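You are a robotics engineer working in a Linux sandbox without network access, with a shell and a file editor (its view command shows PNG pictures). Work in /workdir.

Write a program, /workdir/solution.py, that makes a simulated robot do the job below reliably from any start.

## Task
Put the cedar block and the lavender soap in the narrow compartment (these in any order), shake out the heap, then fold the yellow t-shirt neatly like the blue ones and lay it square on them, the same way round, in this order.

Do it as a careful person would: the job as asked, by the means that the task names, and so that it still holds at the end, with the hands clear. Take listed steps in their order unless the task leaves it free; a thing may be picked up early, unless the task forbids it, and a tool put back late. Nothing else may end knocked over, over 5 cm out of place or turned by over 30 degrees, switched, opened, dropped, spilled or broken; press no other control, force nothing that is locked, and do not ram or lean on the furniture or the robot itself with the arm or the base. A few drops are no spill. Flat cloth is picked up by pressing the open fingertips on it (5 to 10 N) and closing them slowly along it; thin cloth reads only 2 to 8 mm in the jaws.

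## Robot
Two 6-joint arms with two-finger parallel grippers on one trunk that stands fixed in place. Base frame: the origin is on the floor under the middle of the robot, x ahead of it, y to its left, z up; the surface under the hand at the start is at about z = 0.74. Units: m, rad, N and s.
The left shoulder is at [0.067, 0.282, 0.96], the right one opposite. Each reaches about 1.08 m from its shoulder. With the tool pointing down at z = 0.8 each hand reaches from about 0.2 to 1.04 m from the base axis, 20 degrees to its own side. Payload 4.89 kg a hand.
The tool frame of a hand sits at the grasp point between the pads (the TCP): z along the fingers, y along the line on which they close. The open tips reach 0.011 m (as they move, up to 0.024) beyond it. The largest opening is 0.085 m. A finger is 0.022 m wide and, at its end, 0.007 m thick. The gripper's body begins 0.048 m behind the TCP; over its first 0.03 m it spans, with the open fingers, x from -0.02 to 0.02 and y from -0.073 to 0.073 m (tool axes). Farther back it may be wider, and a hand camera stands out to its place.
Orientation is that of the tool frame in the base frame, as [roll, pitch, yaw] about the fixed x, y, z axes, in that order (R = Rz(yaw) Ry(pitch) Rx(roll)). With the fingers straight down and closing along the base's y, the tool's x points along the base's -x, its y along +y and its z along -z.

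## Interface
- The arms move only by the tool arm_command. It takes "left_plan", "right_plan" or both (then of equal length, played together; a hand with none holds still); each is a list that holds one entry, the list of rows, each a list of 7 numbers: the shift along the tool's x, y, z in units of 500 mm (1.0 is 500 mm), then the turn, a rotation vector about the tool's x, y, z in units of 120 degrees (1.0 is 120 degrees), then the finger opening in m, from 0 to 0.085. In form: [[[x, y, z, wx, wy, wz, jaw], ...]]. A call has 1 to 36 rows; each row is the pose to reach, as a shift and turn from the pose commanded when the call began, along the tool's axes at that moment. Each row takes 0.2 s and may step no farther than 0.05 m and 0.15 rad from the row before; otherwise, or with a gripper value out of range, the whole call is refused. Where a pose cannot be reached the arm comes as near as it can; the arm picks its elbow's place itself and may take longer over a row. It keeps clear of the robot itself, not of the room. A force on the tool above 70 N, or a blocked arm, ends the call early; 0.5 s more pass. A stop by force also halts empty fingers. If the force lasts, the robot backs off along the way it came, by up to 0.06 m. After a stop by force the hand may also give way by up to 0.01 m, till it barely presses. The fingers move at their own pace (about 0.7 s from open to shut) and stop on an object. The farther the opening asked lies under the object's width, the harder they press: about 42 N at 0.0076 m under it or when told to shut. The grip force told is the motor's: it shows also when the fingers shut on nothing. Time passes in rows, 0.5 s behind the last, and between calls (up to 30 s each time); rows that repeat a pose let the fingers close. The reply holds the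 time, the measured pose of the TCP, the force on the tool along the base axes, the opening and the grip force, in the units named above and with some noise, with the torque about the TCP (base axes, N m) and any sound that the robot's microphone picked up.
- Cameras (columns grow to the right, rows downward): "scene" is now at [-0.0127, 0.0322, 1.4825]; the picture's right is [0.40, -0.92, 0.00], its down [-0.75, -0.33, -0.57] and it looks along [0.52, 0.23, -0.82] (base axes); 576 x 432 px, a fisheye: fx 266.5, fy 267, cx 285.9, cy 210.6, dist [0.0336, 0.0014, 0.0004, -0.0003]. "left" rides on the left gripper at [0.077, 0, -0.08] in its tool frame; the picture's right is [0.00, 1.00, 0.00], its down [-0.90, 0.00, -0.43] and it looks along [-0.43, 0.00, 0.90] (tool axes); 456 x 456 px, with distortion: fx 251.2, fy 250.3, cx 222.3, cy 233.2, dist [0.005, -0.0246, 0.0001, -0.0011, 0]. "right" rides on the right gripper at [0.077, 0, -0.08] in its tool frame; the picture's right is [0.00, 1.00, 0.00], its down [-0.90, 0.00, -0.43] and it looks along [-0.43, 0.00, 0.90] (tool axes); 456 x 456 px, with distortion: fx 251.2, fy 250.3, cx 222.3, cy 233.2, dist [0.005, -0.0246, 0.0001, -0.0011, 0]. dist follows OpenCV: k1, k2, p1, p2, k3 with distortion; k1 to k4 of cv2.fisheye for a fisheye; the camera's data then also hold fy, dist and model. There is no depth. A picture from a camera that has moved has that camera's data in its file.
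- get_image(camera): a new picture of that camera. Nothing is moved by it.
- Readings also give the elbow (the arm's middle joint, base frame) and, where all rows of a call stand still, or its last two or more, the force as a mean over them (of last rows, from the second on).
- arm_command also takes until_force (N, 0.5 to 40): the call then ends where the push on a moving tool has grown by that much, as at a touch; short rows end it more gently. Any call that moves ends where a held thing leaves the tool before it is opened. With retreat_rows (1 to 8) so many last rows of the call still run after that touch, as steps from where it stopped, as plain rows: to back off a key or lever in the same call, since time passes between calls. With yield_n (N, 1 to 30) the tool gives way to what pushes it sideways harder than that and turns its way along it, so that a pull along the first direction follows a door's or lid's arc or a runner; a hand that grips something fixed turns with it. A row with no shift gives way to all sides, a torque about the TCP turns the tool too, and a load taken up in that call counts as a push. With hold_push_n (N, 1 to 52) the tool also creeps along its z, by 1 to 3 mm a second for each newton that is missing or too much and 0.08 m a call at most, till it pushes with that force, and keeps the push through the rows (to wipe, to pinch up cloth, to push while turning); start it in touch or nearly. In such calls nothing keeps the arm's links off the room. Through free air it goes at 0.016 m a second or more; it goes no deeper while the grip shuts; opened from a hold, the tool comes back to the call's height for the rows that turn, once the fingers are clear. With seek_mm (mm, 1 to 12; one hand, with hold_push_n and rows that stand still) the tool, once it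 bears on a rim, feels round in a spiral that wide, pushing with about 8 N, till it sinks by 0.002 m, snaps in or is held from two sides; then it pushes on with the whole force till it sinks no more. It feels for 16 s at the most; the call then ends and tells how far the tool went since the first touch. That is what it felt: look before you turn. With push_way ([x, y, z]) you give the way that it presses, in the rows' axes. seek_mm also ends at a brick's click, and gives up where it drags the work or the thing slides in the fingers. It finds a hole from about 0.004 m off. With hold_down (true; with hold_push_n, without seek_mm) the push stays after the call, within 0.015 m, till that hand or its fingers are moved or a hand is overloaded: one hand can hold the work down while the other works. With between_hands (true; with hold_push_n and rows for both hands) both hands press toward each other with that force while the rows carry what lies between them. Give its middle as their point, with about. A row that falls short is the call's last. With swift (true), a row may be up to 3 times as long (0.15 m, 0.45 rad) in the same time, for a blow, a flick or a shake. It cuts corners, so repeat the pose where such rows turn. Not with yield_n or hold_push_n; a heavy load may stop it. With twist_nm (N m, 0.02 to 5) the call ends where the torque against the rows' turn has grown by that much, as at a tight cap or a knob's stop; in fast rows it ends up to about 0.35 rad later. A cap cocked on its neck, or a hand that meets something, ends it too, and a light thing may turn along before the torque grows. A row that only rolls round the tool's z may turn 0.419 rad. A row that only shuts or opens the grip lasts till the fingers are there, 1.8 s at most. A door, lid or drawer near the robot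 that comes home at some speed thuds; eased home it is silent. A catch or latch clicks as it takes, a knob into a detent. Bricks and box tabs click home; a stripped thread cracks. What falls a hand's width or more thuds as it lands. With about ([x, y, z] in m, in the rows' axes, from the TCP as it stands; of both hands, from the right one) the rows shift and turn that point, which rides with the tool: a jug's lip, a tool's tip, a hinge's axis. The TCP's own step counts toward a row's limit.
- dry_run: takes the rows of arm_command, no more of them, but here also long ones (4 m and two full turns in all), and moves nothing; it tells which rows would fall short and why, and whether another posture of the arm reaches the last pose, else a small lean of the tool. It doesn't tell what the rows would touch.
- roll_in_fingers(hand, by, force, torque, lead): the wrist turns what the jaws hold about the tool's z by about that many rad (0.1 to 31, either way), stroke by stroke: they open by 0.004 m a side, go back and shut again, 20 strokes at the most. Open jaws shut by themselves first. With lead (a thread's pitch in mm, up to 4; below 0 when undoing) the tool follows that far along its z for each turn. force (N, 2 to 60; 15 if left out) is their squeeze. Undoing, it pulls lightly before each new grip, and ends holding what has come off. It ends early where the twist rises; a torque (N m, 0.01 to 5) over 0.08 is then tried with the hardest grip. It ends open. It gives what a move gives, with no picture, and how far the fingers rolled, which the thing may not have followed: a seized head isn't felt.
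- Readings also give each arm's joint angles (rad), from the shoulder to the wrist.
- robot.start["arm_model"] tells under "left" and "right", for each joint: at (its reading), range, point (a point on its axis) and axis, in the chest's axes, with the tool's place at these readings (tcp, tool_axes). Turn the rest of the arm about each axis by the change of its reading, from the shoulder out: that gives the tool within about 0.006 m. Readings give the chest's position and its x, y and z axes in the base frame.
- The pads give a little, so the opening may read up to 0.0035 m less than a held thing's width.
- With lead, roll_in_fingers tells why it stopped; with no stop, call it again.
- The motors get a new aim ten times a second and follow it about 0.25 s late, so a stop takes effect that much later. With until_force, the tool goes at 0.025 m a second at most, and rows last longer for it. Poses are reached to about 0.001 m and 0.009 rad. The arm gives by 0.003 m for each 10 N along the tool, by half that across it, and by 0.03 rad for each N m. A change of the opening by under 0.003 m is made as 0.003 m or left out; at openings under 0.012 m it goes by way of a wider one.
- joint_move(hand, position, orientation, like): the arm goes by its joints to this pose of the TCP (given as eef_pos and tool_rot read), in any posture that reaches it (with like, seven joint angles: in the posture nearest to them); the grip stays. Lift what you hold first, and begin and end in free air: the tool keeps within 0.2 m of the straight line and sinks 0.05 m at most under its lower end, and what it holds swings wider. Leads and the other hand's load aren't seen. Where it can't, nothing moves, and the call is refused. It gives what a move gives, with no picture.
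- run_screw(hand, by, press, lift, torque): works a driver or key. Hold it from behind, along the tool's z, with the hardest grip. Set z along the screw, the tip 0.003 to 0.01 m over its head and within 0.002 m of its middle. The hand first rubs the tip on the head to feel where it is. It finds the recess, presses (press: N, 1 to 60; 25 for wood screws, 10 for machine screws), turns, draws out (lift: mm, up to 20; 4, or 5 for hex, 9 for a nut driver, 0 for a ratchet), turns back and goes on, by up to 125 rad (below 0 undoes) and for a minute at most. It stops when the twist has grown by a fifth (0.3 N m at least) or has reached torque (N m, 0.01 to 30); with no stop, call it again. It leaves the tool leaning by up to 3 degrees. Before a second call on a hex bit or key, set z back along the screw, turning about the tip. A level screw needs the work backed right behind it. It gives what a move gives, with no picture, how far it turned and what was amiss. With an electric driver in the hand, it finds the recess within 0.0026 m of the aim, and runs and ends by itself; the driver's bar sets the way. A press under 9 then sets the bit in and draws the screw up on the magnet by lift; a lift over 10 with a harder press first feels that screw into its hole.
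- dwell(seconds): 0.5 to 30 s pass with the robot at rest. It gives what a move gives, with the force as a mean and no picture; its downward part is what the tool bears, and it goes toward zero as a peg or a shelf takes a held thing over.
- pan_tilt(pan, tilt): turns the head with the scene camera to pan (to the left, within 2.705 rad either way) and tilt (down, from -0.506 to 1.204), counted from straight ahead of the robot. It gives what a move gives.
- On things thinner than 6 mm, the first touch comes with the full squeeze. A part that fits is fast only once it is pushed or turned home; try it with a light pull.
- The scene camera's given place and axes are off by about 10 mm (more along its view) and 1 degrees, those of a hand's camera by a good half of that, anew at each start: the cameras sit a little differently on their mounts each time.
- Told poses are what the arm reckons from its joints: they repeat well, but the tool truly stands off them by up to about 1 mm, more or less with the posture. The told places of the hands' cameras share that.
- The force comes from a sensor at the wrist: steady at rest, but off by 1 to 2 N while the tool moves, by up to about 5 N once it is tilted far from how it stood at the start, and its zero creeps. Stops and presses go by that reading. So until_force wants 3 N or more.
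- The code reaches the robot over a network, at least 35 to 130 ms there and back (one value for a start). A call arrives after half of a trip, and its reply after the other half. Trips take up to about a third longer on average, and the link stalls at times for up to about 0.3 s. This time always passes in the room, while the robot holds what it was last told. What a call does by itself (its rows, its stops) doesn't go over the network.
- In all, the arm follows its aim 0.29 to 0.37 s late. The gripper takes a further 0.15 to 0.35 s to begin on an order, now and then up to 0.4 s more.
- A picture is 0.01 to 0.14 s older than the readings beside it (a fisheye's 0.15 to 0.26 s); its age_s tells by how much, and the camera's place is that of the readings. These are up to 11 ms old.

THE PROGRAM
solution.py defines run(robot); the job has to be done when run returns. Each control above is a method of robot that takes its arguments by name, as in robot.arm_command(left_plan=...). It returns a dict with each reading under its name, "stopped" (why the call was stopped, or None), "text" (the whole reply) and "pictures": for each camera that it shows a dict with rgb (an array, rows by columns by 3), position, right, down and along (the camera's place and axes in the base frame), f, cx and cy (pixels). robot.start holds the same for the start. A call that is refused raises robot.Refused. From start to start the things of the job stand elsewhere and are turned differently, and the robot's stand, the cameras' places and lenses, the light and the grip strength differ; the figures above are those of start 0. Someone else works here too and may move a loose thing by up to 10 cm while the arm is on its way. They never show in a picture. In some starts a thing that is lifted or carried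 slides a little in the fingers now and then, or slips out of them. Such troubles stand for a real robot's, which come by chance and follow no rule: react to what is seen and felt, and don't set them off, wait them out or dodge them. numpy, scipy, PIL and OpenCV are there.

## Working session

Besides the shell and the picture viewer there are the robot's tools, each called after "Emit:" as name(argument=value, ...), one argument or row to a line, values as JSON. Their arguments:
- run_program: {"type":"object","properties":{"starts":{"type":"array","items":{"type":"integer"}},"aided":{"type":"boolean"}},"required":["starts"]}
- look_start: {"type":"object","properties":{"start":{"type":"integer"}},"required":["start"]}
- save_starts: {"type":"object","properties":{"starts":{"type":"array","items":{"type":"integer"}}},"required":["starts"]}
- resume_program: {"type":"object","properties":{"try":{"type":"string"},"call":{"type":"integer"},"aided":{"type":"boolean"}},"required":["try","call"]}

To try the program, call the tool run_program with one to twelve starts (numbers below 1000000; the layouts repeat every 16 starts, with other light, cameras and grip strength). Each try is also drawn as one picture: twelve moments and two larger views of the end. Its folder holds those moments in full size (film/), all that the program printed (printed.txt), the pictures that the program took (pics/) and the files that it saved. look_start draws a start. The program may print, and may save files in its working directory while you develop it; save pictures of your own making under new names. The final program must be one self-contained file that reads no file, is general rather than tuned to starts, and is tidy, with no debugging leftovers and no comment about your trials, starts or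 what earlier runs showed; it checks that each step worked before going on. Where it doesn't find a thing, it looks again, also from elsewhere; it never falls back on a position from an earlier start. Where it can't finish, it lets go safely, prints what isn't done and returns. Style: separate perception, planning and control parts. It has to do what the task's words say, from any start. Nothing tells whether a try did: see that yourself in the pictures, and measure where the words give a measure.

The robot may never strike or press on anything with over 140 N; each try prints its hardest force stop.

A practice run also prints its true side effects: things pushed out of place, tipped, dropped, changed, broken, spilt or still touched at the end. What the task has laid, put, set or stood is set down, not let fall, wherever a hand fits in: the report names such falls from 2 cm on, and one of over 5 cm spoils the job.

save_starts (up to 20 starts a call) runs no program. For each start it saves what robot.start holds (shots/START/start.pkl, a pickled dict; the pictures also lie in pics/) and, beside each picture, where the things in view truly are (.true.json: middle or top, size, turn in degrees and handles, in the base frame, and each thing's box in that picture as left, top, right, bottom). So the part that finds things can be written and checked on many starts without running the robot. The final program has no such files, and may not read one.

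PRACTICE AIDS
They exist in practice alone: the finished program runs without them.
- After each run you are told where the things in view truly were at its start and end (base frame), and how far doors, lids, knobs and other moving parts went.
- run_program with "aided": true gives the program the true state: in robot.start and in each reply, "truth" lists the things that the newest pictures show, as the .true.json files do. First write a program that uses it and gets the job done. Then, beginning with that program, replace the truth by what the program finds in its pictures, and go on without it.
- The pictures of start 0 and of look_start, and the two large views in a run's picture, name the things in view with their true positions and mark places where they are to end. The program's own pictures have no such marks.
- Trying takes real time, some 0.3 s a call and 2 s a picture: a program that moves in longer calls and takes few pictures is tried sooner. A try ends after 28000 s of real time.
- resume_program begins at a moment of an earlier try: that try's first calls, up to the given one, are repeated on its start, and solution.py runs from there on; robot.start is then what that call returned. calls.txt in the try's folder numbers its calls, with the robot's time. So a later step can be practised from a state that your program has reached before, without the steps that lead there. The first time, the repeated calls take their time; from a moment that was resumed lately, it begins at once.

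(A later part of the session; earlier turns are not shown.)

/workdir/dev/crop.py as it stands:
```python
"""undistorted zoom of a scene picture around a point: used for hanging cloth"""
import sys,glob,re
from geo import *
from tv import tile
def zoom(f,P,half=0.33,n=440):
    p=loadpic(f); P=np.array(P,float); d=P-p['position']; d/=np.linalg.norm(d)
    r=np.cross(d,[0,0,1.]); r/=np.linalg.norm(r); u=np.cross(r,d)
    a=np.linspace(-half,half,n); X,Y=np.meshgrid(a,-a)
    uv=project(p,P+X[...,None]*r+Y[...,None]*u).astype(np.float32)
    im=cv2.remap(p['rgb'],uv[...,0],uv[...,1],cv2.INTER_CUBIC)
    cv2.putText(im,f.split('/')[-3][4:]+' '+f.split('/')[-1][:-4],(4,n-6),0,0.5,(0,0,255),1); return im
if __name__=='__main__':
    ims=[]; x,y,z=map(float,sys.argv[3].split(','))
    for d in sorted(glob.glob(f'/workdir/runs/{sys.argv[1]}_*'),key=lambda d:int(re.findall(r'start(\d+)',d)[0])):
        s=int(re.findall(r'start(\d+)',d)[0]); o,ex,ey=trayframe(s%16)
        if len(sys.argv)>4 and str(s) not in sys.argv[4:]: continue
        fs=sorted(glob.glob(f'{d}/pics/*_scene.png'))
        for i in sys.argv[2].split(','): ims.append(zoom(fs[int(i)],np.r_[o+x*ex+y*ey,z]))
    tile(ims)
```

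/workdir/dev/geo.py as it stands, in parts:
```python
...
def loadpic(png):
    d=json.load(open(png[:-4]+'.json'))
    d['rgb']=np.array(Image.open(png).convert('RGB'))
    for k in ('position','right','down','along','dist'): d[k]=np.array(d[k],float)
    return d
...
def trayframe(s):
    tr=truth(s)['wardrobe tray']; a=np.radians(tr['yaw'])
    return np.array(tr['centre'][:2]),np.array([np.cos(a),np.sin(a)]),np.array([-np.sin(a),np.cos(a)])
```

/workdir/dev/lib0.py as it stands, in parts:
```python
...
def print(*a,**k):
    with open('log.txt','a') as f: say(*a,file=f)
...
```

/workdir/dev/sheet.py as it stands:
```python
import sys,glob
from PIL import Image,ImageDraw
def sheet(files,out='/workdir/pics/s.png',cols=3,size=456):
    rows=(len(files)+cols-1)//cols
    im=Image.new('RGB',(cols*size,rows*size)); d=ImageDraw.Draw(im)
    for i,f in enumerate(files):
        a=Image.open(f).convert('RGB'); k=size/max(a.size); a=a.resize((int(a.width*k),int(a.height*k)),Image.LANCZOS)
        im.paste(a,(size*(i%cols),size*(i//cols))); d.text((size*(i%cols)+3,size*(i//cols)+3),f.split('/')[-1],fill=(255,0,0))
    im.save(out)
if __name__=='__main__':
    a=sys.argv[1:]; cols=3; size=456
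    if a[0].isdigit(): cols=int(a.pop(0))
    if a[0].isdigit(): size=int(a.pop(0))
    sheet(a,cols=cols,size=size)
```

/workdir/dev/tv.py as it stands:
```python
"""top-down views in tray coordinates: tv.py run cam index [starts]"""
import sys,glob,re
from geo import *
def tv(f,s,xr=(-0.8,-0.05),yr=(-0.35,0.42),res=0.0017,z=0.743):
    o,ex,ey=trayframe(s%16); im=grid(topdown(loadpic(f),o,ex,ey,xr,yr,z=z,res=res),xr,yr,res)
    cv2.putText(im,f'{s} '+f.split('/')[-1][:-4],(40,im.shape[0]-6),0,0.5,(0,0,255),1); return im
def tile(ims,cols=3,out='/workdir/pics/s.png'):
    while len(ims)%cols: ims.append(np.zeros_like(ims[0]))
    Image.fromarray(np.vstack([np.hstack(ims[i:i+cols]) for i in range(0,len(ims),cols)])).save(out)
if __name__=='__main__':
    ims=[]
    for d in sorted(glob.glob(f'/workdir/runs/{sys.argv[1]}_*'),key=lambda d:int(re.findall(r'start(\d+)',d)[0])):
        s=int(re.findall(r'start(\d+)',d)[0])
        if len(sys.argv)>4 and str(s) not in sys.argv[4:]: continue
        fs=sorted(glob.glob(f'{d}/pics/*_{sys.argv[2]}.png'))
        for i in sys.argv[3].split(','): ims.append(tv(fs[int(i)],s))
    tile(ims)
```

Emit:
run_program(
  starts=[0,1,2,4,5,7,8,10,11,13,14,15],
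  aided=true,
)

```text
start 0: the program ran to its end; ended at 167 s after 79 calls; force stops 1, the hardest at 70 N; side effects: none; picture: runs/011_start0/film.png
truly, at the start (base frame, m): cedar block middle [0.618, 0.112, 0.75], turned 67.0 degrees; narrow compartment top [0.392, -0.102, 0.745], turned -132.0 degrees; lavender soap middle [0.545, 0.067, 0.75], turned 77.0 degrees; yellow t-shirt middle [0.794, 0.017, 0.772], its own corners (two of the hem, then the upper outer ends) [[0.736, 0.072, 0.741], [0.792, 0.025, 0.741], [0.755, -0.086, 0.741], [0.812, 0.11, 0.741]], the middle of its top edge [0.834, -0.059, 0.745], 21% lying open; folded blue t-shirt middle [0.514, -0.208, 0.776], turned -131.0 degrees; folded blue t-shirt middle [0.52, -0.217, 0.755], turned -132.0 degrees; wardrobe tray middle [0.493, -0.192, 0.755], turned -132.0 degrees; battery pack middle [1.007, -0.418, 0.807], turned -42.0 degrees
truly, at the end (base frame, m): cedar block middle [0.441, -0.05, 0.755], turned 48.0 degrees; narrow compartment top [0.392, -0.102, 0.745], turned -132.0 degrees; lavender soap middle [0.372, -0.124, 0.755], turned 48.0 degrees; yellow t-shirt middle [0.535, -0.219, 0.8], its own corners (two of the hem, then the upper outer ends) [[0.667, -0.235, 0.78], [0.582, -0.348, 0.775], [0.464, -0.218, 0.799], [0.57, -0.24, 0.793]], the middle of its top edge [0.54, -0.269, 0.831], 29% lying open; folded blue t-shirt middle [0.514, -0.208, 0.776], turned -131.0 degrees; folded blue t-shirt middle [0.52, -0.217, 0.755], turned -132.0 degrees; wardrobe tray middle [0.493, -0.192, 0.755], turned -132.0 degrees
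truly, parts that move: cordless stapler trigger slides from 0 (shut) to 7 (open) mm: -0 at the start, -0 to -0 on the way, -0 at the end

start 1: the program ran to its end; ended at 174 s after 78 calls; force stops 0; side effects: none; picture: runs/011_start1/film.png
truly, at the start (base frame, m): cedar block middle [0.611, 0.071, 0.75], turned -70.0 degrees; narrow compartment top [0.366, -0.137, 0.745], turned -136.0 degrees; lavender soap middle [0.49, 0.037, 0.75], turned 25.0 degrees; yellow t-shirt middle [0.725, -0.038, 0.772], its own corners (two of the hem, then the upper outer ends) [[0.666, 0.014, 0.741], [0.723, -0.031, 0.741], [0.69, -0.143, 0.741], [0.74, 0.055, 0.741]], the middle of its top edge [0.768, -0.114, 0.745], 20% lying open; folded blue t-shirt middle [0.479, -0.252, 0.776], turned -136.0 degrees; folded blue t-shirt middle [0.48, -0.262, 0.755], turned -137.0 degrees; wardrobe tray middle [0.459, -0.234, 0.755], turned -136.0 degrees; battery pack middle [0.972, -0.454, 0.807], turned -42.0 degrees
truly, at the end (base frame, m): cedar block middle [0.416, -0.089, 0.755], turned -136.0 degrees; narrow compartment top [0.366, -0.137, 0.745], turned -136.0 degrees; lavender soap middle [0.344, -0.158, 0.755], turned 44.0 degrees; yellow t-shirt middle [0.478, -0.272, 0.798], its own corners (two of the hem, then the upper outer ends) [[0.604, -0.277, 0.779], [0.514, -0.401, 0.774], [0.481, -0.291, 0.803], [0.504, -0.178, 0.792]], the middle of its top edge [0.529, -0.356, 0.796], 31% lying open; folded blue t-shirt middle [0.479, -0.252, 0.776], turned -136.0 degrees; folded blue t-shirt middle [0.48, -0.262, 0.755], turned -137.0 degrees; wardrobe tray middle [0.459, -0.234, 0.755], turned -136.0 degrees
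truly, parts that move: cordless stapler trigger slides from 0 (shut) to 7 (open) mm: -0 at the start, -0 to -0 on the way, -0 at the end

start 2: the program ran to its end; ended at 86 s after 46 calls; force stops 0; side effects: none; picture: runs/011_start2/film.png
truly, at the start (base frame, m): cedar block middle [0.54, 0.027, 0.75], turned 78.0 degrees; narrow compartment top [0.357, -0.138, 0.745], turned -135.0 degrees; lavender soap middle [0.449, 0.035, 0.75], turned -147.0 degrees; yellow t-shirt middle [0.727, -0.077, 0.772], its own corners (two of the hem, then the upper outer ends) [[0.655, -0.044, 0.741], [0.723, -0.07, 0.741], [0.724, -0.187, 0.741], [0.714, 0.017, 0.741]], the middle of its top edge [0.79, -0.136, 0.745], 21% lying open; folded blue t-shirt middle [0.473, -0.251, 0.776], turned -134.0 degrees; folded blue t-shirt middle [0.475, -0.26, 0.755], turned -136.0 degrees; wardrobe tray middle [0.453, -0.233, 0.755], turned -135.0 degrees
truly, at the end (base frame, m): cedar block middle [0.408, -0.088, 0.755], turned 45.0 degrees; narrow compartment top [0.357, -0.138, 0.745], turned -135.0 degrees; lavender soap middle [0.336, -0.158, 0.755], turned -135.0 degrees; yellow t-shirt middle [0.717, -0.023, 0.746], its own corners (two of the hem, then the upper outer ends) [[0.826, 0.169, 0.742], [0.939, -0.099, 0.742], [0.741, -0.264, 0.743], [0.571, 0.132, 0.747]], the middle of its top edge [0.757, -0.011, 0.746], 66% lying open; folded blue t-shirt middle [0.473, -0.251, 0.776], turned -134.0 degrees; folded blue t-shirt middle [0.475, -0.26, 0.755], turned -136.0 degrees; wardrobe tray middle [0.453, -0.233, 0.755], turned -135.0 degrees
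truly, parts that move: cordless stapler trigger slides from 0 (shut) to 7 (open) mm: -0 at the start, -0 to -0 on the way, -0 at the end

start 4: the program ran to its end; ended at 180 s after 80 calls; force stops 0; side effects: lavender soap was let fall 2 cm into its place; picture: runs/011_start4/film.png
truly, at the start (base frame, m): cedar block middle [0.781, 0.162, 0.75], turned -173.0 degrees; narrow compartment top [0.539, -0.03, 0.745], turned -134.0 degrees; lavender soap middle [0.656, 0.116, 0.75], turned -107.0 degrees; yellow t-shirt middle [0.897, 0.095, 0.772], its own corners (two of the hem, then the upper outer ends) [[0.847, 0.156, 0.741], [0.896, 0.103, 0.741], [0.847, -0.003, 0.741], [0.927, 0.185, 0.741]], the middle of its top edge [0.929, 0.014, 0.745], 21% lying open; folded blue t-shirt middle [0.656, -0.142, 0.776], turned -134.0 degrees; wardrobe tray middle [0.636, -0.125, 0.755], turned -134.0 degrees; folded blue t-shirt middle [0.659, -0.151, 0.755], turned -135.0 degrees
truly, at the end (base frame, m): cedar block middle [0.588, 0.019, 0.755], turned -134.0 degrees; narrow compartment top [0.539, -0.03, 0.745], turned -134.0 degrees; lavender soap middle [0.529, -0.039, 0.755], turned -132.0 degrees; yellow t-shirt middle [0.68, -0.15, 0.797], its own corners (two of the hem, then the upper outer ends) [[0.783, -0.142, 0.746], [0.766, -0.256, 0.809], [0.64, -0.21, 0.795], [0.658, -0.079, 0.792]], the middle of its top edge [0.675, -0.188, 0.83], 31% lying open; folded blue t-shirt middle [0.656, -0.142, 0.776], turned -134.0 degrees; folded blue t-shirt middle [0.659, -0.151, 0.755], turned -135.0 degrees; wardrobe tray middle [0.636, -0.125, 0.755], turned -134.0 degrees

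start 5: the program ran to its end; ended at 88 s after 47 calls; force stops 0; side effects: none; picture: runs/011_start5/film.png
truly, at the start (base frame, m): cedar block middle [0.637, 0.164, 0.75], turned 113.0 degrees; narrow compartment top [0.428, -0.067, 0.745], turned -135.0 degrees; lavender soap middle [0.589, 0.05, 0.75], turned -176.0 degrees; yellow t-shirt middle [0.819, 0.003, 0.772], its own corners (two of the hem, then the upper outer ends) [[0.776, 0.07, 0.741], [0.818, 0.011, 0.741], [0.757, -0.088, 0.741], [0.859, 0.089, 0.741]], the middle of its top edge [0.84, -0.081, 0.745], 21% lying open; folded blue t-shirt middle [0.543, -0.18, 0.776], turned -134.0 degrees; folded blue t-shirt middle [0.546, -0.189, 0.755], turned -136.0 degrees; wardrobe tray middle [0.523, -0.163, 0.755], turned -135.0 degrees
truly, at the end (base frame, m): cedar block middle [0.477, -0.017, 0.755], turned 45.0 degrees; narrow compartment top [0.428, -0.067, 0.745], turned -135.0 degrees; lavender soap middle [0.406, -0.088, 0.755], turned -135.0 degrees; yellow t-shirt middle [0.815, 0.027, 0.749], its own corners (two of the hem, then the upper outer ends) [[0.922, 0.201, 0.742], [1.009, -0.059, 0.742], [0.807, -0.192, 0.747], [0.656, 0.207, 0.752]], the middle of its top edge [0.842, 0.04, 0.749], 63% lying open; folded blue t-shirt middle [0.543, -0.18, 0.776], turned -134.0 degrees; folded blue t-shirt middle [0.546, -0.189, 0.755], turned -136.0 degrees; wardrobe tray middle [0.523, -0.163, 0.755], turned -135.0 degrees

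start 7: the program ran to its end; ended at 85 s after 47 calls; force stops 0; side effects: none; picture: runs/011_start7/film.png
truly, at the start (base frame, m): cedar block middle [0.658, 0.113, 0.75], turned -138.0 degrees; narrow compartment top [0.474, -0.116, 0.745], turned -136.0 degrees; lavender soap middle [0.56, 0.048, 0.75], turned 157.0 degrees; yellow t-shirt middle [0.84, -0.05, 0.772], its own corners (two of the hem, then the upper outer ends) [[0.797, 0.017, 0.741], [0.84, -0.042, 0.741], [0.778, -0.142, 0.741], [0.88, 0.036, 0.741]], the middle of its top edge [0.861, -0.134, 0.745], 21% lying open; folded blue t-shirt middle [0.589, -0.23, 0.776], turned -135.0 degrees; folded blue t-shirt middle [0.591, -0.239, 0.755], turned -136.0 degrees; wardrobe tray middle [0.569, -0.212, 0.755], turned -136.0 degrees
truly, at the end (base frame, m): cedar block middle [0.526, -0.065, 0.755], turned -136.0 degrees; narrow compartment top [0.474, -0.116, 0.745], turned -136.0 degrees; lavender soap middle [0.455, -0.135, 0.755], turned -136.0 degrees; yellow t-shirt middle [0.862, -0.023, 0.749], its own corners (two of the hem, then the upper outer ends) [[0.993, 0.156, 0.742], [1.059, -0.125, 0.75], [0.851, -0.243, 0.748], [0.698, 0.157, 0.751]], the middle of its top edge [0.888, -0.006, 0.751], 62% lying open; folded blue t-shirt middle [0.589, -0.23, 0.776], turned -135.0 degrees; folded blue t-shirt middle [0.591, -0.239, 0.755], turned -136.0 degrees; wardrobe tray middle [0.569, -0.212, 0.755], turned -136.0 degrees

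start 8: the program ran to its end; ended at 177 s after 79 calls; force stops 0; side effects: none; picture: runs/011_start8/film.png
truly, at the start (base frame, m): cedar block middle [0.68, 0.296, 0.75], turned 78.0 degrees; narrow compartment top [0.462, 0.085, 0.745], turned -139.0 degrees; lavender soap middle [0.593, 0.216, 0.75], turned 6.0 degrees; yellow t-shirt middle [0.792, 0.139, 0.772], its own corners (two of the hem, then the upper outer ends) [[0.737, 0.197, 0.741], [0.79, 0.146, 0.741], [0.748, 0.037, 0.741], [0.815, 0.23, 0.741]], the middle of its top edge [0.828, 0.06, 0.745], 21% lying open; folded blue t-shirt middle [0.569, -0.036, 0.776], turned -138.0 degrees; folded blue t-shirt middle [0.569, -0.046, 0.755], turned -139.0 degrees; wardrobe tray middle [0.55, -0.017, 0.755], turned -139.0 degrees
truly, at the end (base frame, m): cedar block middle [0.514, 0.132, 0.755], turned 41.0 degrees; narrow compartment top [0.462, 0.085, 0.745], turned -139.0 degrees; lavender soap middle [0.438, 0.065, 0.755], turned 41.0 degrees; yellow t-shirt middle [0.539, -0.077, 0.806], its own corners (two of the hem, then the upper outer ends) [[0.711, -0.062, 0.797], [0.648, -0.203, 0.764], [0.484, -0.071, 0.81], [0.539, 0.001, 0.795]], the middle of its top edge [0.549, -0.117, 0.828], 26% lying open; folded blue t-shirt middle [0.569, -0.036, 0.776], turned -138.0 degrees; folded blue t-shirt middle [0.569, -0.046, 0.755], turned -139.0 degrees; wardrobe tray middle [0.55, -0.017, 0.755], turned -139.0 degrees

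start 10: the program ran to its end; ended at 172 s after 78 calls; force stops 0; side effects: none; picture: runs/011_start10/film.png
truly, at the start (base frame, m): cedar block middle [0.574, 0.211, 0.75], turned -140.0 degrees; narrow compartment top [0.392, -0.032, 0.745], turned -135.0 degrees; lavender soap middle [0.521, 0.105, 0.75], turned -100.0 degrees; yellow t-shirt middle [0.773, 0.071, 0.772], its own corners (two of the hem, then the upper outer ends) [[0.74, 0.143, 0.741], [0.774, 0.079, 0.741], [0.7, -0.011, 0.741], [0.825, 0.151, 0.741]], the middle of its top edge [0.783, -0.015, 0.745], 21% lying open; folded blue t-shirt middle [0.508, -0.145, 0.776], turned -134.0 degrees; folded blue t-shirt middle [0.51, -0.153, 0.755], turned -136.0 degrees; wardrobe tray middle [0.488, -0.127, 0.755], turned -135.0 degrees
truly, at the end (base frame, m): cedar block middle [0.442, 0.017, 0.755], turned -135.0 degrees; narrow compartment top [0.392, -0.032, 0.745], turned -135.0 degrees; lavender soap middle [0.371, -0.053, 0.755], turned -135.0 degrees; yellow t-shirt middle [0.524, -0.168, 0.798], its own corners (two of the hem, then the upper outer ends) [[0.637, -0.14, 0.766], [0.551, -0.314, 0.778], [0.506, -0.197, 0.794], [0.539, -0.077, 0.804]], the middle of its top edge [0.568, -0.23, 0.798], 31% lying open; folded blue t-shirt middle [0.508, -0.145, 0.776], turned -134.0 degrees; folded blue t-shirt middle [0.51, -0.153, 0.755], turned -136.0 degrees; wardrobe tray middle [0.488, -0.127, 0.755], turned -135.0 degrees

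start 11: the program ran to its end; ended at 88 s after 53 calls; force stops 0; side effects: none; picture: runs/011_start11/film.png
truly, at the start (base frame, m): cedar block middle [0.633, 0.161, 0.75], turned 73.0 degrees; narrow compartment top [0.448, -0.049, 0.745], turned -140.0 degrees; lavender soap middle [0.608, 0.076, 0.75], turned 124.0 degrees; yellow t-shirt middle [0.838, 0.004, 0.772], its own corners (two of the hem, then the upper outer ends) [[0.762, 0.027, 0.741], [0.833, 0.009, 0.741], [0.849, -0.106, 0.741], [0.813, 0.095, 0.741]], the middle of its top edge [0.908, -0.047, 0.745], 20% lying open; folded blue t-shirt middle [0.553, -0.172, 0.776], turned -139.0 degrees; folded blue t-shirt middle [0.552, -0.183, 0.755], turned -141.0 degrees; wardrobe tray middle [0.535, -0.153, 0.755], turned -140.0 degrees
truly, at the end (base frame, m): cedar block middle [0.501, -0.005, 0.755], turned 40.0 degrees; narrow compartment top [0.448, -0.049, 0.745], turned -140.0 degrees; lavender soap middle [0.424, -0.067, 0.755], turned 40.0 degrees; yellow t-shirt middle [0.811, 0.035, 0.746], its own corners (two of the hem, then the upper outer ends) [[0.94, 0.227, 0.743], [1.013, -0.075, 0.744], [0.821, -0.205, 0.746], [0.69, 0.213, 0.747]], the middle of its top edge [0.858, 0.043, 0.747], 66% lying open; folded blue t-shirt middle [0.553, -0.172, 0.776], turned -139.0 degrees; folded blue t-shirt middle [0.552, -0.183, 0.755], turned -141.0 degrees; wardrobe tray middle [0.535, -0.153, 0.755], turned -140.0 degrees

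start 13: the program ran to its end; ended at 115 s after 62 calls; force stops 0; side effects: ct tray tipped; ct pile tipped; ct pile tipped; ct tray on the floor; ct pile on the floor; ct pile on the floor; picture: runs/011_start13/film.png
truly, at the start (base frame, m): cedar block middle [0.709, 0.156, 0.75], turned 170.0 degrees; narrow compartment top [0.534, -0.032, 0.745], turned -135.0 degrees; lavender soap middle [0.656, 0.097, 0.75], turned 45.0 degrees; yellow t-shirt middle [0.91, 0.015, 0.772], its own corners (two of the hem, then the upper outer ends) [[0.865, 0.08, 0.741], [0.91, 0.023, 0.741], [0.852, -0.079, 0.741], [0.948, 0.102, 0.741]], the middle of its top edge [0.935, -0.068, 0.745], 21% lying open; folded blue t-shirt middle [0.649, -0.145, 0.776], turned -134.0 degrees; folded blue t-shirt middle [0.652, -0.153, 0.755], turned -136.0 degrees; wardrobe tray middle [0.629, -0.127, 0.755], turned -135.0 degrees
truly, at the end (base frame, m): cedar block middle [0.583, 0.017, 0.75], turned -134.0 degrees; narrow compartment top [0.179, -0.276, 0.045], turned 15.0 degrees; lavender soap middle [0.519, -0.05, 0.75], turned 46.0 degrees; yellow t-shirt middle [0.853, 0.163, 0.747], its own corners (two of the hem, then the upper outer ends) [[0.887, 0.377, 0.742], [1.081, 0.251, 0.751], [0.962, 0.013, 0.741], [0.638, 0.196, 0.748]], the middle of its top edge [0.784, 0.028, 0.744], 78% lying open

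start 14: the program ran to its end; ended at 94 s after 46 calls; force stops 0; side effects: none; picture: runs/011_start14/film.png
truly, at the start (base frame, m): cedar block middle [0.652, 0.177, 0.75], turned -144.0 degrees; narrow compartment top [0.4, -0.03, 0.745], turned -134.0 degrees; lavender soap middle [0.513, 0.152, 0.75], turned 46.0 degrees; yellow t-shirt middle [0.756, 0.035, 0.772], its own corners (two of the hem, then the upper outer ends) [[0.723, 0.108, 0.741], [0.757, 0.043, 0.741], [0.681, -0.046, 0.741], [0.808, 0.114, 0.741]], the middle of its top edge [0.765, -0.051, 0.745], 21% lying open; folded blue t-shirt middle [0.518, -0.14, 0.776], turned -133.0 degrees; folded blue t-shirt middle [0.522, -0.149, 0.755], turned -135.0 degrees; wardrobe tray middle [0.497, -0.123, 0.755], turned -134.0 degrees
truly, at the end (base frame, m): cedar block middle [0.449, 0.021, 0.755], turned -134.0 degrees; narrow compartment top [0.4, -0.03, 0.745], turned -134.0 degrees; lavender soap middle [0.38, -0.051, 0.755], turned 46.0 degrees; yellow t-shirt middle [0.749, 0.132, 0.746], its own corners (two of the hem, then the upper outer ends) [[0.773, 0.385, 0.742], [1.0, 0.2, 0.753], [0.801, -0.004, 0.741], [0.515, 0.179, 0.748]], the middle of its top edge [0.721, 0.047, 0.746], 79% lying open; folded blue t-shirt middle [0.518, -0.14, 0.776], turned -133.0 degrees; folded blue t-shirt middle [0.522, -0.149, 0.755], turned -135.0 degrees

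start 15: the program ran to its end; ended at 86 s after 46 calls; force stops 0; side effects: none; picture: runs/011_start15/film.png
truly, at the start (base frame, m): cedar block middle [0.596, 0.191, 0.75], turned -5.0 degrees; narrow compartment top [0.397, -0.018, 0.745], turned -135.0 degrees; lavender soap middle [0.531, 0.117, 0.75], turned 136.0 degrees; yellow t-shirt middle [0.79, 0.094, 0.772], its own corners (two of the hem, then the upper outer ends) [[0.738, 0.154, 0.741], [0.788, 0.101, 0.741], [0.742, -0.006, 0.741], [0.817, 0.184, 0.741]], the middle of its top edge [0.823, 0.014, 0.745], 21% lying open; folded blue t-shirt middle [0.513, -0.13, 0.776], turned -134.0 degrees; folded blue t-shirt middle [0.516, -0.138, 0.755], turned -135.0 degrees; wardrobe tray middle [0.493, -0.112, 0.755], turned -135.0 degrees
truly, at the end (base frame, m): cedar block middle [0.448, 0.032, 0.755], turned 45.0 degrees; narrow compartment top [0.397, -0.018, 0.745], turned -135.0 degrees; lavender soap middle [0.377, -0.038, 0.755], turned -135.0 degrees; yellow t-shirt middle [0.78, 0.082, 0.749], its own corners (two of the hem, then the upper outer ends) [[0.9, 0.266, 0.742], [1.0, -0.005, 0.752], [0.784, -0.143, 0.75], [0.618, 0.255, 0.745]], the middle of its top edge [0.81, 0.094, 0.746], 64% lying open; folded blue t-shirt middle [0.513, -0.13, 0.776], turned -134.0 degrees; folded blue t-shirt middle [0.516, -0.138, 0.755], turned -135.0 degrees
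```

```bash
cd /workdir/dev; cat > seq.py <<'E'
"""rows of top-down hand views per start: seq.py run count starts..."""
import sys,glob
from tv import *
run,cnt=sys.argv[1],int(sys.argv[2]); ims=[]
for s in map(int,sys.argv[3:]):
    fs=[f for f in sorted(glob.glob(f'/workdir/runs/{run}_start{s}/pics/*_left.png')) if json.load(open(f[:-4]+'.json'))['position'][2]>1.05][2:][-cnt:]
    o,ex,ey=trayframe(s%16)
    for i in range(cnt):
        if i<len(fs):
            p=loadpic(fs[i]); q=p['position']+p['along']*(0.74-p['position'][2])/p['along'][2]; last=(q[:2]-o)@ex>-0.16
            ims.append(tv(fs[i],s,(-0.18,0.18) if last else (-0.65,-0.13),(-0.16,0.21) if last else (-0.27,0.265),(0.36 if last else 0.52)/250,0.8 if last else 0.745)[:256,:250])
        else: ims.append(np.zeros((256,250,3),np.uint8))
rows=[np.hstack(ims[i:i+cnt]) for i in range(0,len(ims),cnt)]
tile(rows,1 if cnt>3 else 2,'/workdir/pics/a.png')
E
python3 seq.py 011 3 0 1 2 4 5 7 8 10 11 13 14 15
cat > gaps.sh <<'E'
for d in /workdir/runs/$1_*; do echo ${d##*start} $(grep '^\[shut' $d/log.txt | sed -E 's/.*real=([0-9]+) l.*gap ([0-9.]+) ([0-9]+)N r.*gap ([0-9.]+) ([0-9]+)N.*/\2|\4 /' | sed 's/0\.00//g') $(grep -o 'open [0-9.]* top [0-9.]*' $d/log.txt | awk '{printf "%s/%s ",$2,$4}' | sed 's/0\././g') $(grep -c STOP $d/log.txt); done
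E
sh gaps.sh 011
```

```text
0 28|38 32|32 35|35 28|46 73|32 .66/.78 .14/1.315 .84/.779 .72/.778 .53/.798 .09/1.2 .4/.983 .29/.858 1
1 32|48 32|32 32|56 36|40 24|32 .64/.775 .14/1.25 .92/.771 .76/.774 .55/.78 .1/1.225 .4/.994 .31/.834 0
10 40|44 40|48 44|48 32|48 20|20 .63/.776 .15/1.314 .84/.768 .75/.772 .53/.772 .13/1.214 .43/.987 .31/.836 0
11 24|32 00|00 .66/.77 .66/.77 .66/.77 0
13 30|49 46|34 .59/.777 .14/1.31 .78/.771 2
14 32|44 40|36 .6/.776 .15/1.247 .79/.778 0
15 24|39 00|00 .64/.786 .64/.786 .64/.786 0
2 33|35 00|00 .66/.771 .66/.771 .66/.771 0
4 45|48 33|39 36|39 36|39 21|45 .58/.781 .14/1.311 .8/.771 .69/.773 .51/.783 .1/1.207 .42/.978 .31/.855 0
5 23|44 00|00 .63/.78 .63/.78 .63/.78 0
7 24|48 00|00 .62/.776 .62/.776 .62/.776 0
8 35|49 53|28 32|38 28|35 00|59 .6/.778 .14/1.315 .83/.778 .7/.78 .53/.782 .5/.862 .29/.984 .26/.85 1
```

View /workdir/pics/a.png

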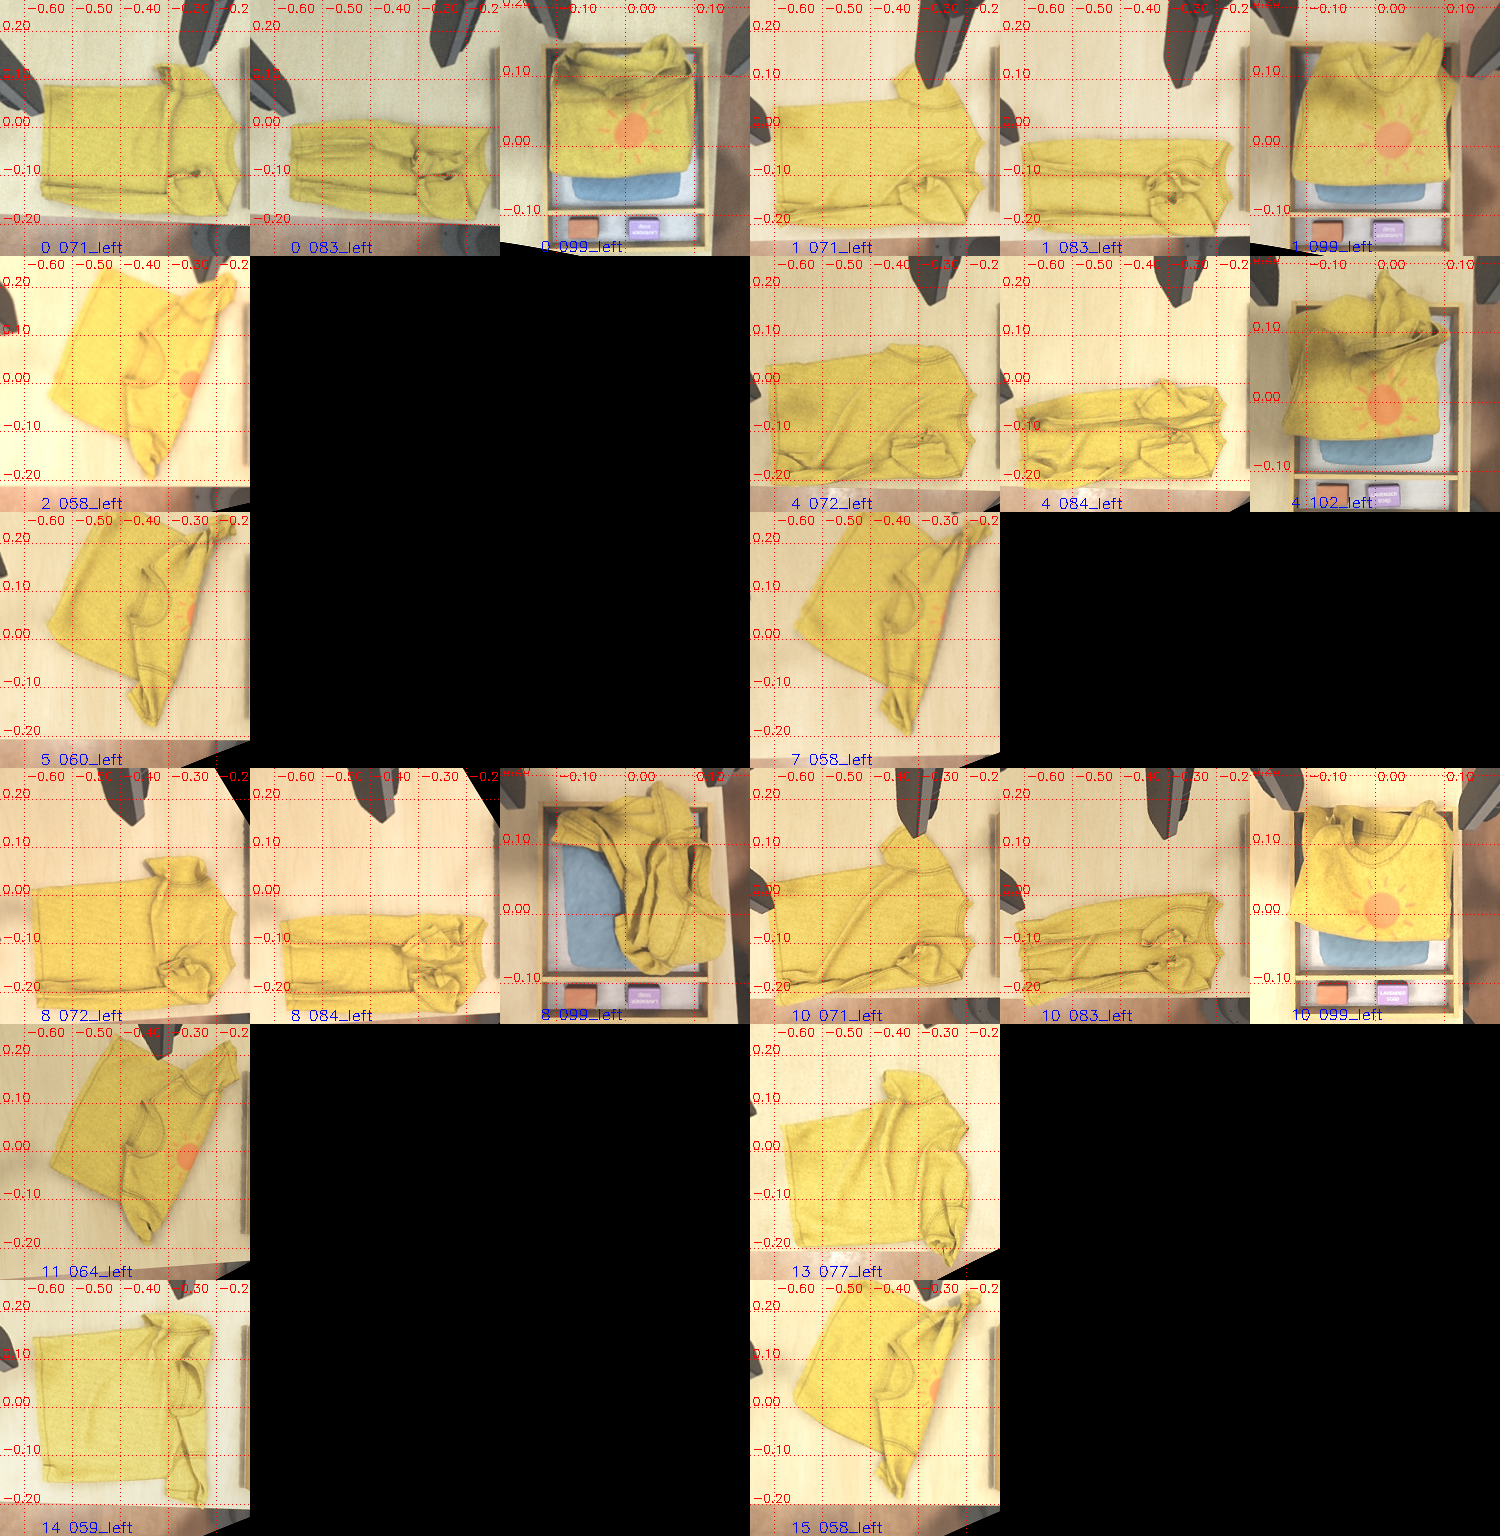

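```bash
cd /workdir; head -12 runs/011_start13/log.txt | cut -c1-220; head -32 runs/011_start13/calls.txt | tr '\n' ';'; echo; grep -B2 -A2 STOP runs/011_start0/log.txt runs/011_start8/log.txt | cut -c1-260; for s in 2 11 15; do grep -A1 '^\[pre' runs/011_start$s/log.txt | tail -2 | cut -c1-200; done; python3 dev/sheet.py 4 380 runs/011_start13/film/0[0-3]*.png $(ls runs/011_start13/pics/*_left.png | sed -n '2,9p')
```

```text
STOP stopped in row 2 (left hand): the force on the tool changed by as much as was asked; the commanded pose now lies on the row's line, as far along as the tool got
[grip] t=10.1 real=21 l:[0.656 0.097 0.783] F[-0.1  0.3  0.6] gap 0.0304 0N r:[ 0.629 -0.18   1.06 ] F[-0.2 -0.2  0.2] gap 0.0851 0N None
STOP stopped in row 2 (left hand): the force on the tool changed by as much as was asked; the commanded pose now lies on the row's line, as far along as the tool got
[grip] t=18.1 real=37 l:[0.656 0.093 0.792] F[-4.  -4.  19.2] gap 0.0323 5N r:[ 0.628 -0.181  1.06 ] F[-0.1 -0.2  0.2] gap 0.0851 0N None
[grip] t=30.1 real=60 l:[0.658 0.097 0.766] F[-0.6 -2.2  2.3] gap 0.0600 22N r:[ 0.629 -0.18   1.06 ] F[ 0.4 -0.1 -0.2] gap 0.0851 0N None
[grip] t=43.4 real=102 l:[0.71  0.156 0.764] F[0.6 0.5 0.8] gap 0.0502 22N r:[ 0.629 -0.18   1.06 ] F[-0.1 -0.4  0.2] gap 0.0851 0N None
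[above] t=52.1 real=118 l:[0.951 0.109 0.906] F[0.7 0.3 0.1] gap 0.0300 0N r:[ 0.862 -0.084  0.902] F[ 0.  -0.4  0. ] gap 0.0361 0N None
[pre] t=54.5 real=144 l:[0.951 0.108 0.774] F[0.1 0.4 0.6] gap 0.0300 0N r:[ 0.862 -0.085  0.771] F[0.5 0.  0.7] gap 0.0361 0N None
[touch] t=56.2 real=182 l:[0.951 0.107 0.77 ] F[0.2 1.9 4.7] gap 0.0300 0N r:[ 0.863 -0.084  0.765] F[-0.9 -0.7  8.1] gap 0.0361 0N None
[]
[shut] t=61.9 real=327 l:[0.951 0.106 0.769] F[-0.2  0.5  7.1] gap 0.0030 7N r:[ 0.863 -0.084  0.766] F[-0.9 -0.5  6.9] gap 0.0049 22N None
[]
1 1.3 s pan_tilt;2 3.0 s arm_command;3 3.0 s get_image;4 5.2 s arm_command;5 5.2 s get_image;6 6.1 s arm_command;7 6.2 s get_image;8 8.4 s arm_command;9 10.1 s arm_command;10 11.6 s arm_command;11 11.6 s get_image;12 12.9 s arm_command;13 12.9 s get_image;14 14.2 s arm_command;15 14.2 s get_image;16 16.4 s arm_command;17 18.1 s arm_command;18 19.5 s arm_command;19 19.6 s get_image;20 20.9 s arm_command;21 20.9 s get_image;22 21.8 s arm_command;23 21.9 s get_image;24 24.4 s arm_command;25 30.1 s arm_command;26 32.2 s arm_command;27 33.9 s arm_command;28 35.0 s arm_command;29 36.3 s arm_command;30 36.3 s get_image;31 38.6 s arm_command;32 38.7 s get_image;
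runs/011_start0/log.txt-[folded] t=105.6 real=857 l:[0.738 0.307 0.772] F[ 1.2  0.4 -0.7] gap 0.0032 42N r:[0.575 0.071 0.773] F[-0.9  3.2 -1.4] gap 0.0035 42N None
runs/011_start0/log.txt-[]
runs/011_start0/log.txt:STOP stopped in row 1 (right hand): the force on the tool passed its limit at 70 N (the readings are from after the stop); the commanded pose is now the measured one
runs/011_start0/log.txt-[open] t=106.7 real=871 l:[0.738 0.309 0.773] F[1.1 0.6 2.2] gap 0.0409 0N r:[0.575 0.071 0.772] F[-1.5  3.8 -2. ] gap 0.0255 2N stopped in row 1 (right hand): the force on the tool passed its limit at 70 N (the readings are from after 
runs/011_start0/log.txt-   shirt [array([-0.553, -0.132,  0.77 ]), array([-0.559,  0.09 ,  0.753]), array([-0.295,  0.102,  0.741]), array([-0.228, -0.086,  0.761]), array([-0.16 , -0.05 ,  0.742])] open 0.72 top 0.778
--
runs/011_start8/log.txt-[shut] t=158.7 real=1130 l:[0.561 0.263 0.766] F[0.5 0.  7.1] gap 0.0000 20N r:[0.646 0.167 0.769] F[1.2 0.  7.4] gap 0.0059 6N None
runs/011_start8/log.txt-[]
runs/011_start8/log.txt:STOP stopped in row 3 (left hand): the held thing left the tool; the commanded pose is now the measured one
runs/011_start8/log.txt-[hang] t=160.2 real=1144 l:[0.57  0.278 0.867] F[-0.1 -0.2 -0.7] gap 0.0000 20N r:[0.661 0.174 0.866] F[-0.2 -0.2  0.1] gap 0.0035 25N stopped in row 3 (left hand): the held thing left the tool; the commanded pose is now the measured on
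runs/011_start8/log.txt-   shirt [array([-0.548, -0.217,  0.759]), array([-0.557, -0.091,  0.763]), array([-0.279, -0.073,  0.789]), array([-0.259, -0.149,  0.769]), array([-0.193, -0.091,  0.823])] open 0.5 top 0.862
[pre] t=61.6 real=465 l:[0.802 0.149 0.801] F[-0.2 -0.9  1.8] gap 0.0396 0N r:[0.617 0.118 0.815] F[ 0.3  0.9 -0.5] gap 0.0304 0N None
[touch] t=63.3 real=468 l:[0.802 0.15  0.794] F[ 0.3 -0.5  1.1] gap 0.0396 0N r:[0.617 0.118 0.801] F[ 0.8 -0.3  0.4] gap 0.0304 0N None
[pre] t=61.2 real=395 l:[0.915 0.21  0.842] F[ 0.4  0.3 -0.1] gap 0.0400 0N r:[0.726 0.179 0.866] F[-0.4  0.2 -0.6] gap 0.0301 0N None
[touch] t=62.9 real=399 l:[0.915 0.21  0.828] F[0.4 0.4 0.5] gap 0.0400 0N r:[0.727 0.178 0.852] F[0.  0.3 0.1] gap 0.0301 0N None
[pre] t=62.4 real=401 l:[0.861 0.241 0.812] F[-0.4 -0.1  0.2] gap 0.0399 0N r:[0.662 0.24  0.812] F[0.3 0.3 0. ] gap 0.0300 0N None
[touch] t=64.1 real=405 l:[0.861 0.241 0.798] F[-0.1  0.   0.3] gap 0.0399 0N r:[0.663 0.241 0.798] F[0.5 0.  0.2] gap 0.0300 0N None
```

View /workdir/pics/s.png

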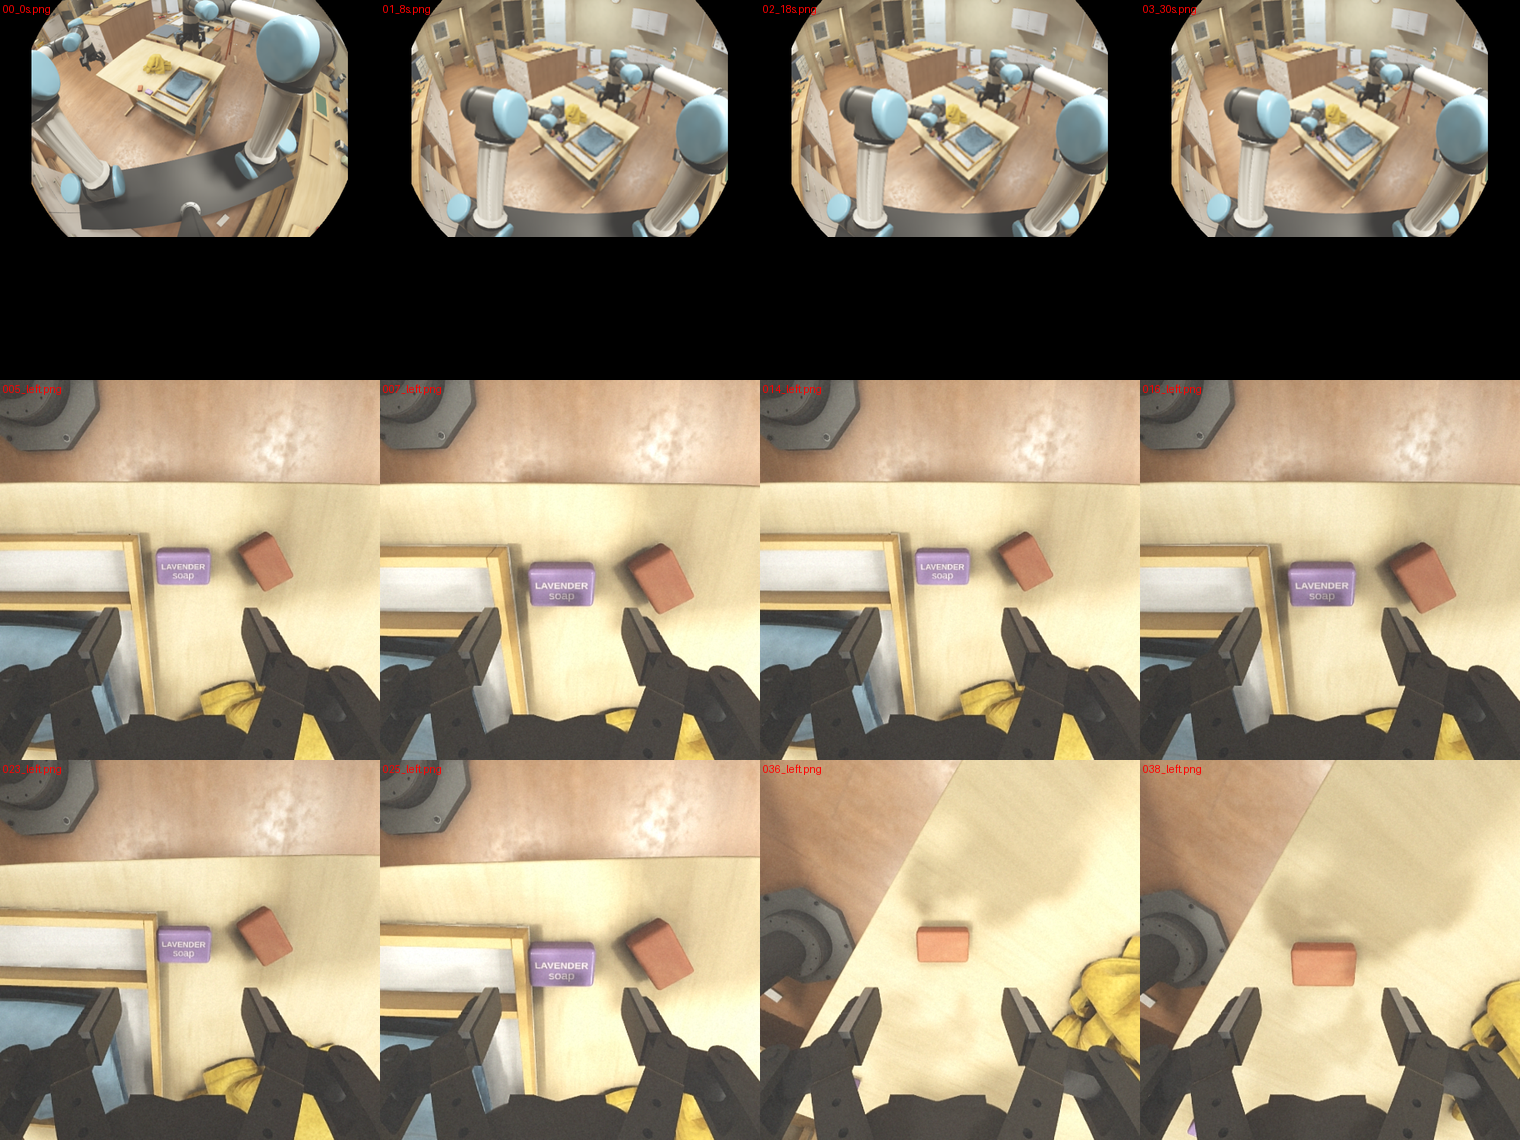

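```bash
cd /workdir/dev; for s in 0 1 10 4; do tail -12 ../runs/011_start$s/log.txt | grep -e shirt -e laid| sed 's/array//g; s/ 0\./ ./g' | cut -c1-200; done; python3 crop.py 011 -3,-2,-1 0,0.03,0.93 1 10 0; python3 - <<'E'
import pickle
m=pickle.load(open('/workdir/shots/0/start.pkl','rb'))['arm_model']['left']
print([j['range'] for j in (m['joints'] if 'joints' in m else m)] if not isinstance(m,dict) or 'joints' in m else m)
E
```

```text
   shirt [([-0.067,  .172,  .814]), ([0.055, .177, .78 ]), ([0.044, .158, 1.054]), ([-0.016,  .146,  1.135]), ([0.021, .097, 1.173])] open .09 top 1.2
   shirt [([-0.082,  .161,  .784]), ([0.058, .172, .775]), ([ .035, -0.044,  .848]), ([-0.008, -0.085,  .915]), ([ .027, -0.136,  .952])] open .4 top .983
[laid] t=159.4 real=1254 l:[ .601 -0.192  .838] F[ .1 -0.4  .3] gap .0046 42N r:[ .511 -0.295  .839] F[-0.1  1.4  1.6] gap .0032 12N None
   shirt [([-0.084,  .158,  .78 ]), ([0.056, .171, .775]), ([ .039, -0.004,  .799]), ([-0.016,  .089,  .793]), ([0.026, .086, .831])] open .29 top .858
   shirt [([-0.073,  .133,  .792]), ([0.057, .159, .815]), ([0.021, .179, 1.111]), ([-0.05 ,  .18 ,  1.057]), ([0.034, .116, 1.208])] open .1 top 1.225
   shirt [([-0.073,  .133,  .779]), ([0.074, .159, .773]), ([ .03 , -0.043,  .884]), ([-0.059, -0.029,  .835]), ([ .036, -0.115,  .975])] open .4 top .994
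[laid] t=165.6 real=1247 l:[ .575 -0.254  .839] F[-0.8  .  -0.1] gap .0019 25N r:[ .477 -0.349  .839] F[-0.2 -0.5  .3] gap .0029 25N None
   shirt [([-0.074,  .132,  .779]), ([0.076, .158, .774]), ([0.024, .056, .803]), ([-0.071, -0.009,  .792]), ([0.034, .136, .796])] open .31 top .834
   shirt [([-0.099,  .105,  .783]), ([0.081, .175, .813]), ([0.058, .174, 1.098]), ([-0.063,  .158,  1.047]), ([-0.005,  .091,  1.177])] open .13 top 1.214
   shirt [([-0.098,  .102,  .765]), ([0.084, .177, .781]), ([ .06 , -0.04 ,  .882]), ([-0.05 , -0.023,  .843]), ([ .004, -0.134,  .952])] open .43 top .987
[laid] t=163.0 real=1300 l:[ .614 -0.152  .836] F[-0.9  .5 -0.2] gap .0020 25N r:[ .52  -0.252  .837] F[ 1.2 -0.7  .3] gap .0016 26N None
   shirt [([-0.096,  .115,  .766]), ([0.088, .177, .778]), ([0.037, .062, .794]), ([-0.071,  .001,  .804]), ([0.016, .129, .798])] open .31 top .836
   shirt [([-0.112,  .155,  .789]), ([-0.01 ,  .161,  .816]), ([0.073, .18 , 1.113]), ([-0.035,  .15 ,  1.063]), ([0.019, .101, 1.179])] open .1 top 1.207
   shirt [([-0.09 ,  .118,  .746]), ([0.003, .187, .805]), ([ .075, -0.04 ,  .89 ]), ([-0.039, -0.042,  .841]), ([ .019, -0.128,  .946])] open .42 top .978
[laid] t=172.3 real=1329 l:[ .745 -0.133  .838] F[ .4 -0.7  .2] gap .0021 23N r:[ .65  -0.231  .838] F[-0.4  .4  1.4] gap .0036 6N None
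   shirt [([-0.09 ,  .118,  .746]), ([0.004, .185, .809]), ([0.058, .062, .795]), ([-0.048, -0.016,  .792]), ([0.018, .072, .83 ])] open .31 top .855
{'at': [-0.05428, 0.17733, 0.0, 1.61949, 1.79717, 1.57097, -0.05411], 'range': [[-2.96706, 2.96706], [-1.65806, 1.95477], [0.0, 0.0], [0.03491, 2.86234], [-1.15192, 4.76475], [-2.96706, 2.96706], [-3.05433, 3.05433]], 'point': [[0.06, 0.42, 0.0], [0.0675, 0.2822, 0.0], [0.0675, 0.2822, 0.0], [0.1352, 0.4171, 0.4183], [0.5167, 0.4378, 0.3305], [0.5236, 0.311, 0.3305], [0.6235, 0.3164, 0.2305]], 'axis': [[0.0, 0.0, -1.0], [-0.0542, 0.9985, 0.0], [0.0, 0.0, 0.0], [-0.0542, 0.9985, 0.0], [0.0542, -0.9985, 0.0], [0.9985, 0.0542, 0.0004], [-0.0004, -0.0003, 1.0]], 'slides': [False, False, False, False, False, False, False], 'tcp': [0.6235, 0.3164, 0.0885], 'tool_axes': [[-1.0, -0.0001, -0.0004], [-0.0001, 1.0, 0.0003], [0.0004, 0.0003, -1.0]]}
```

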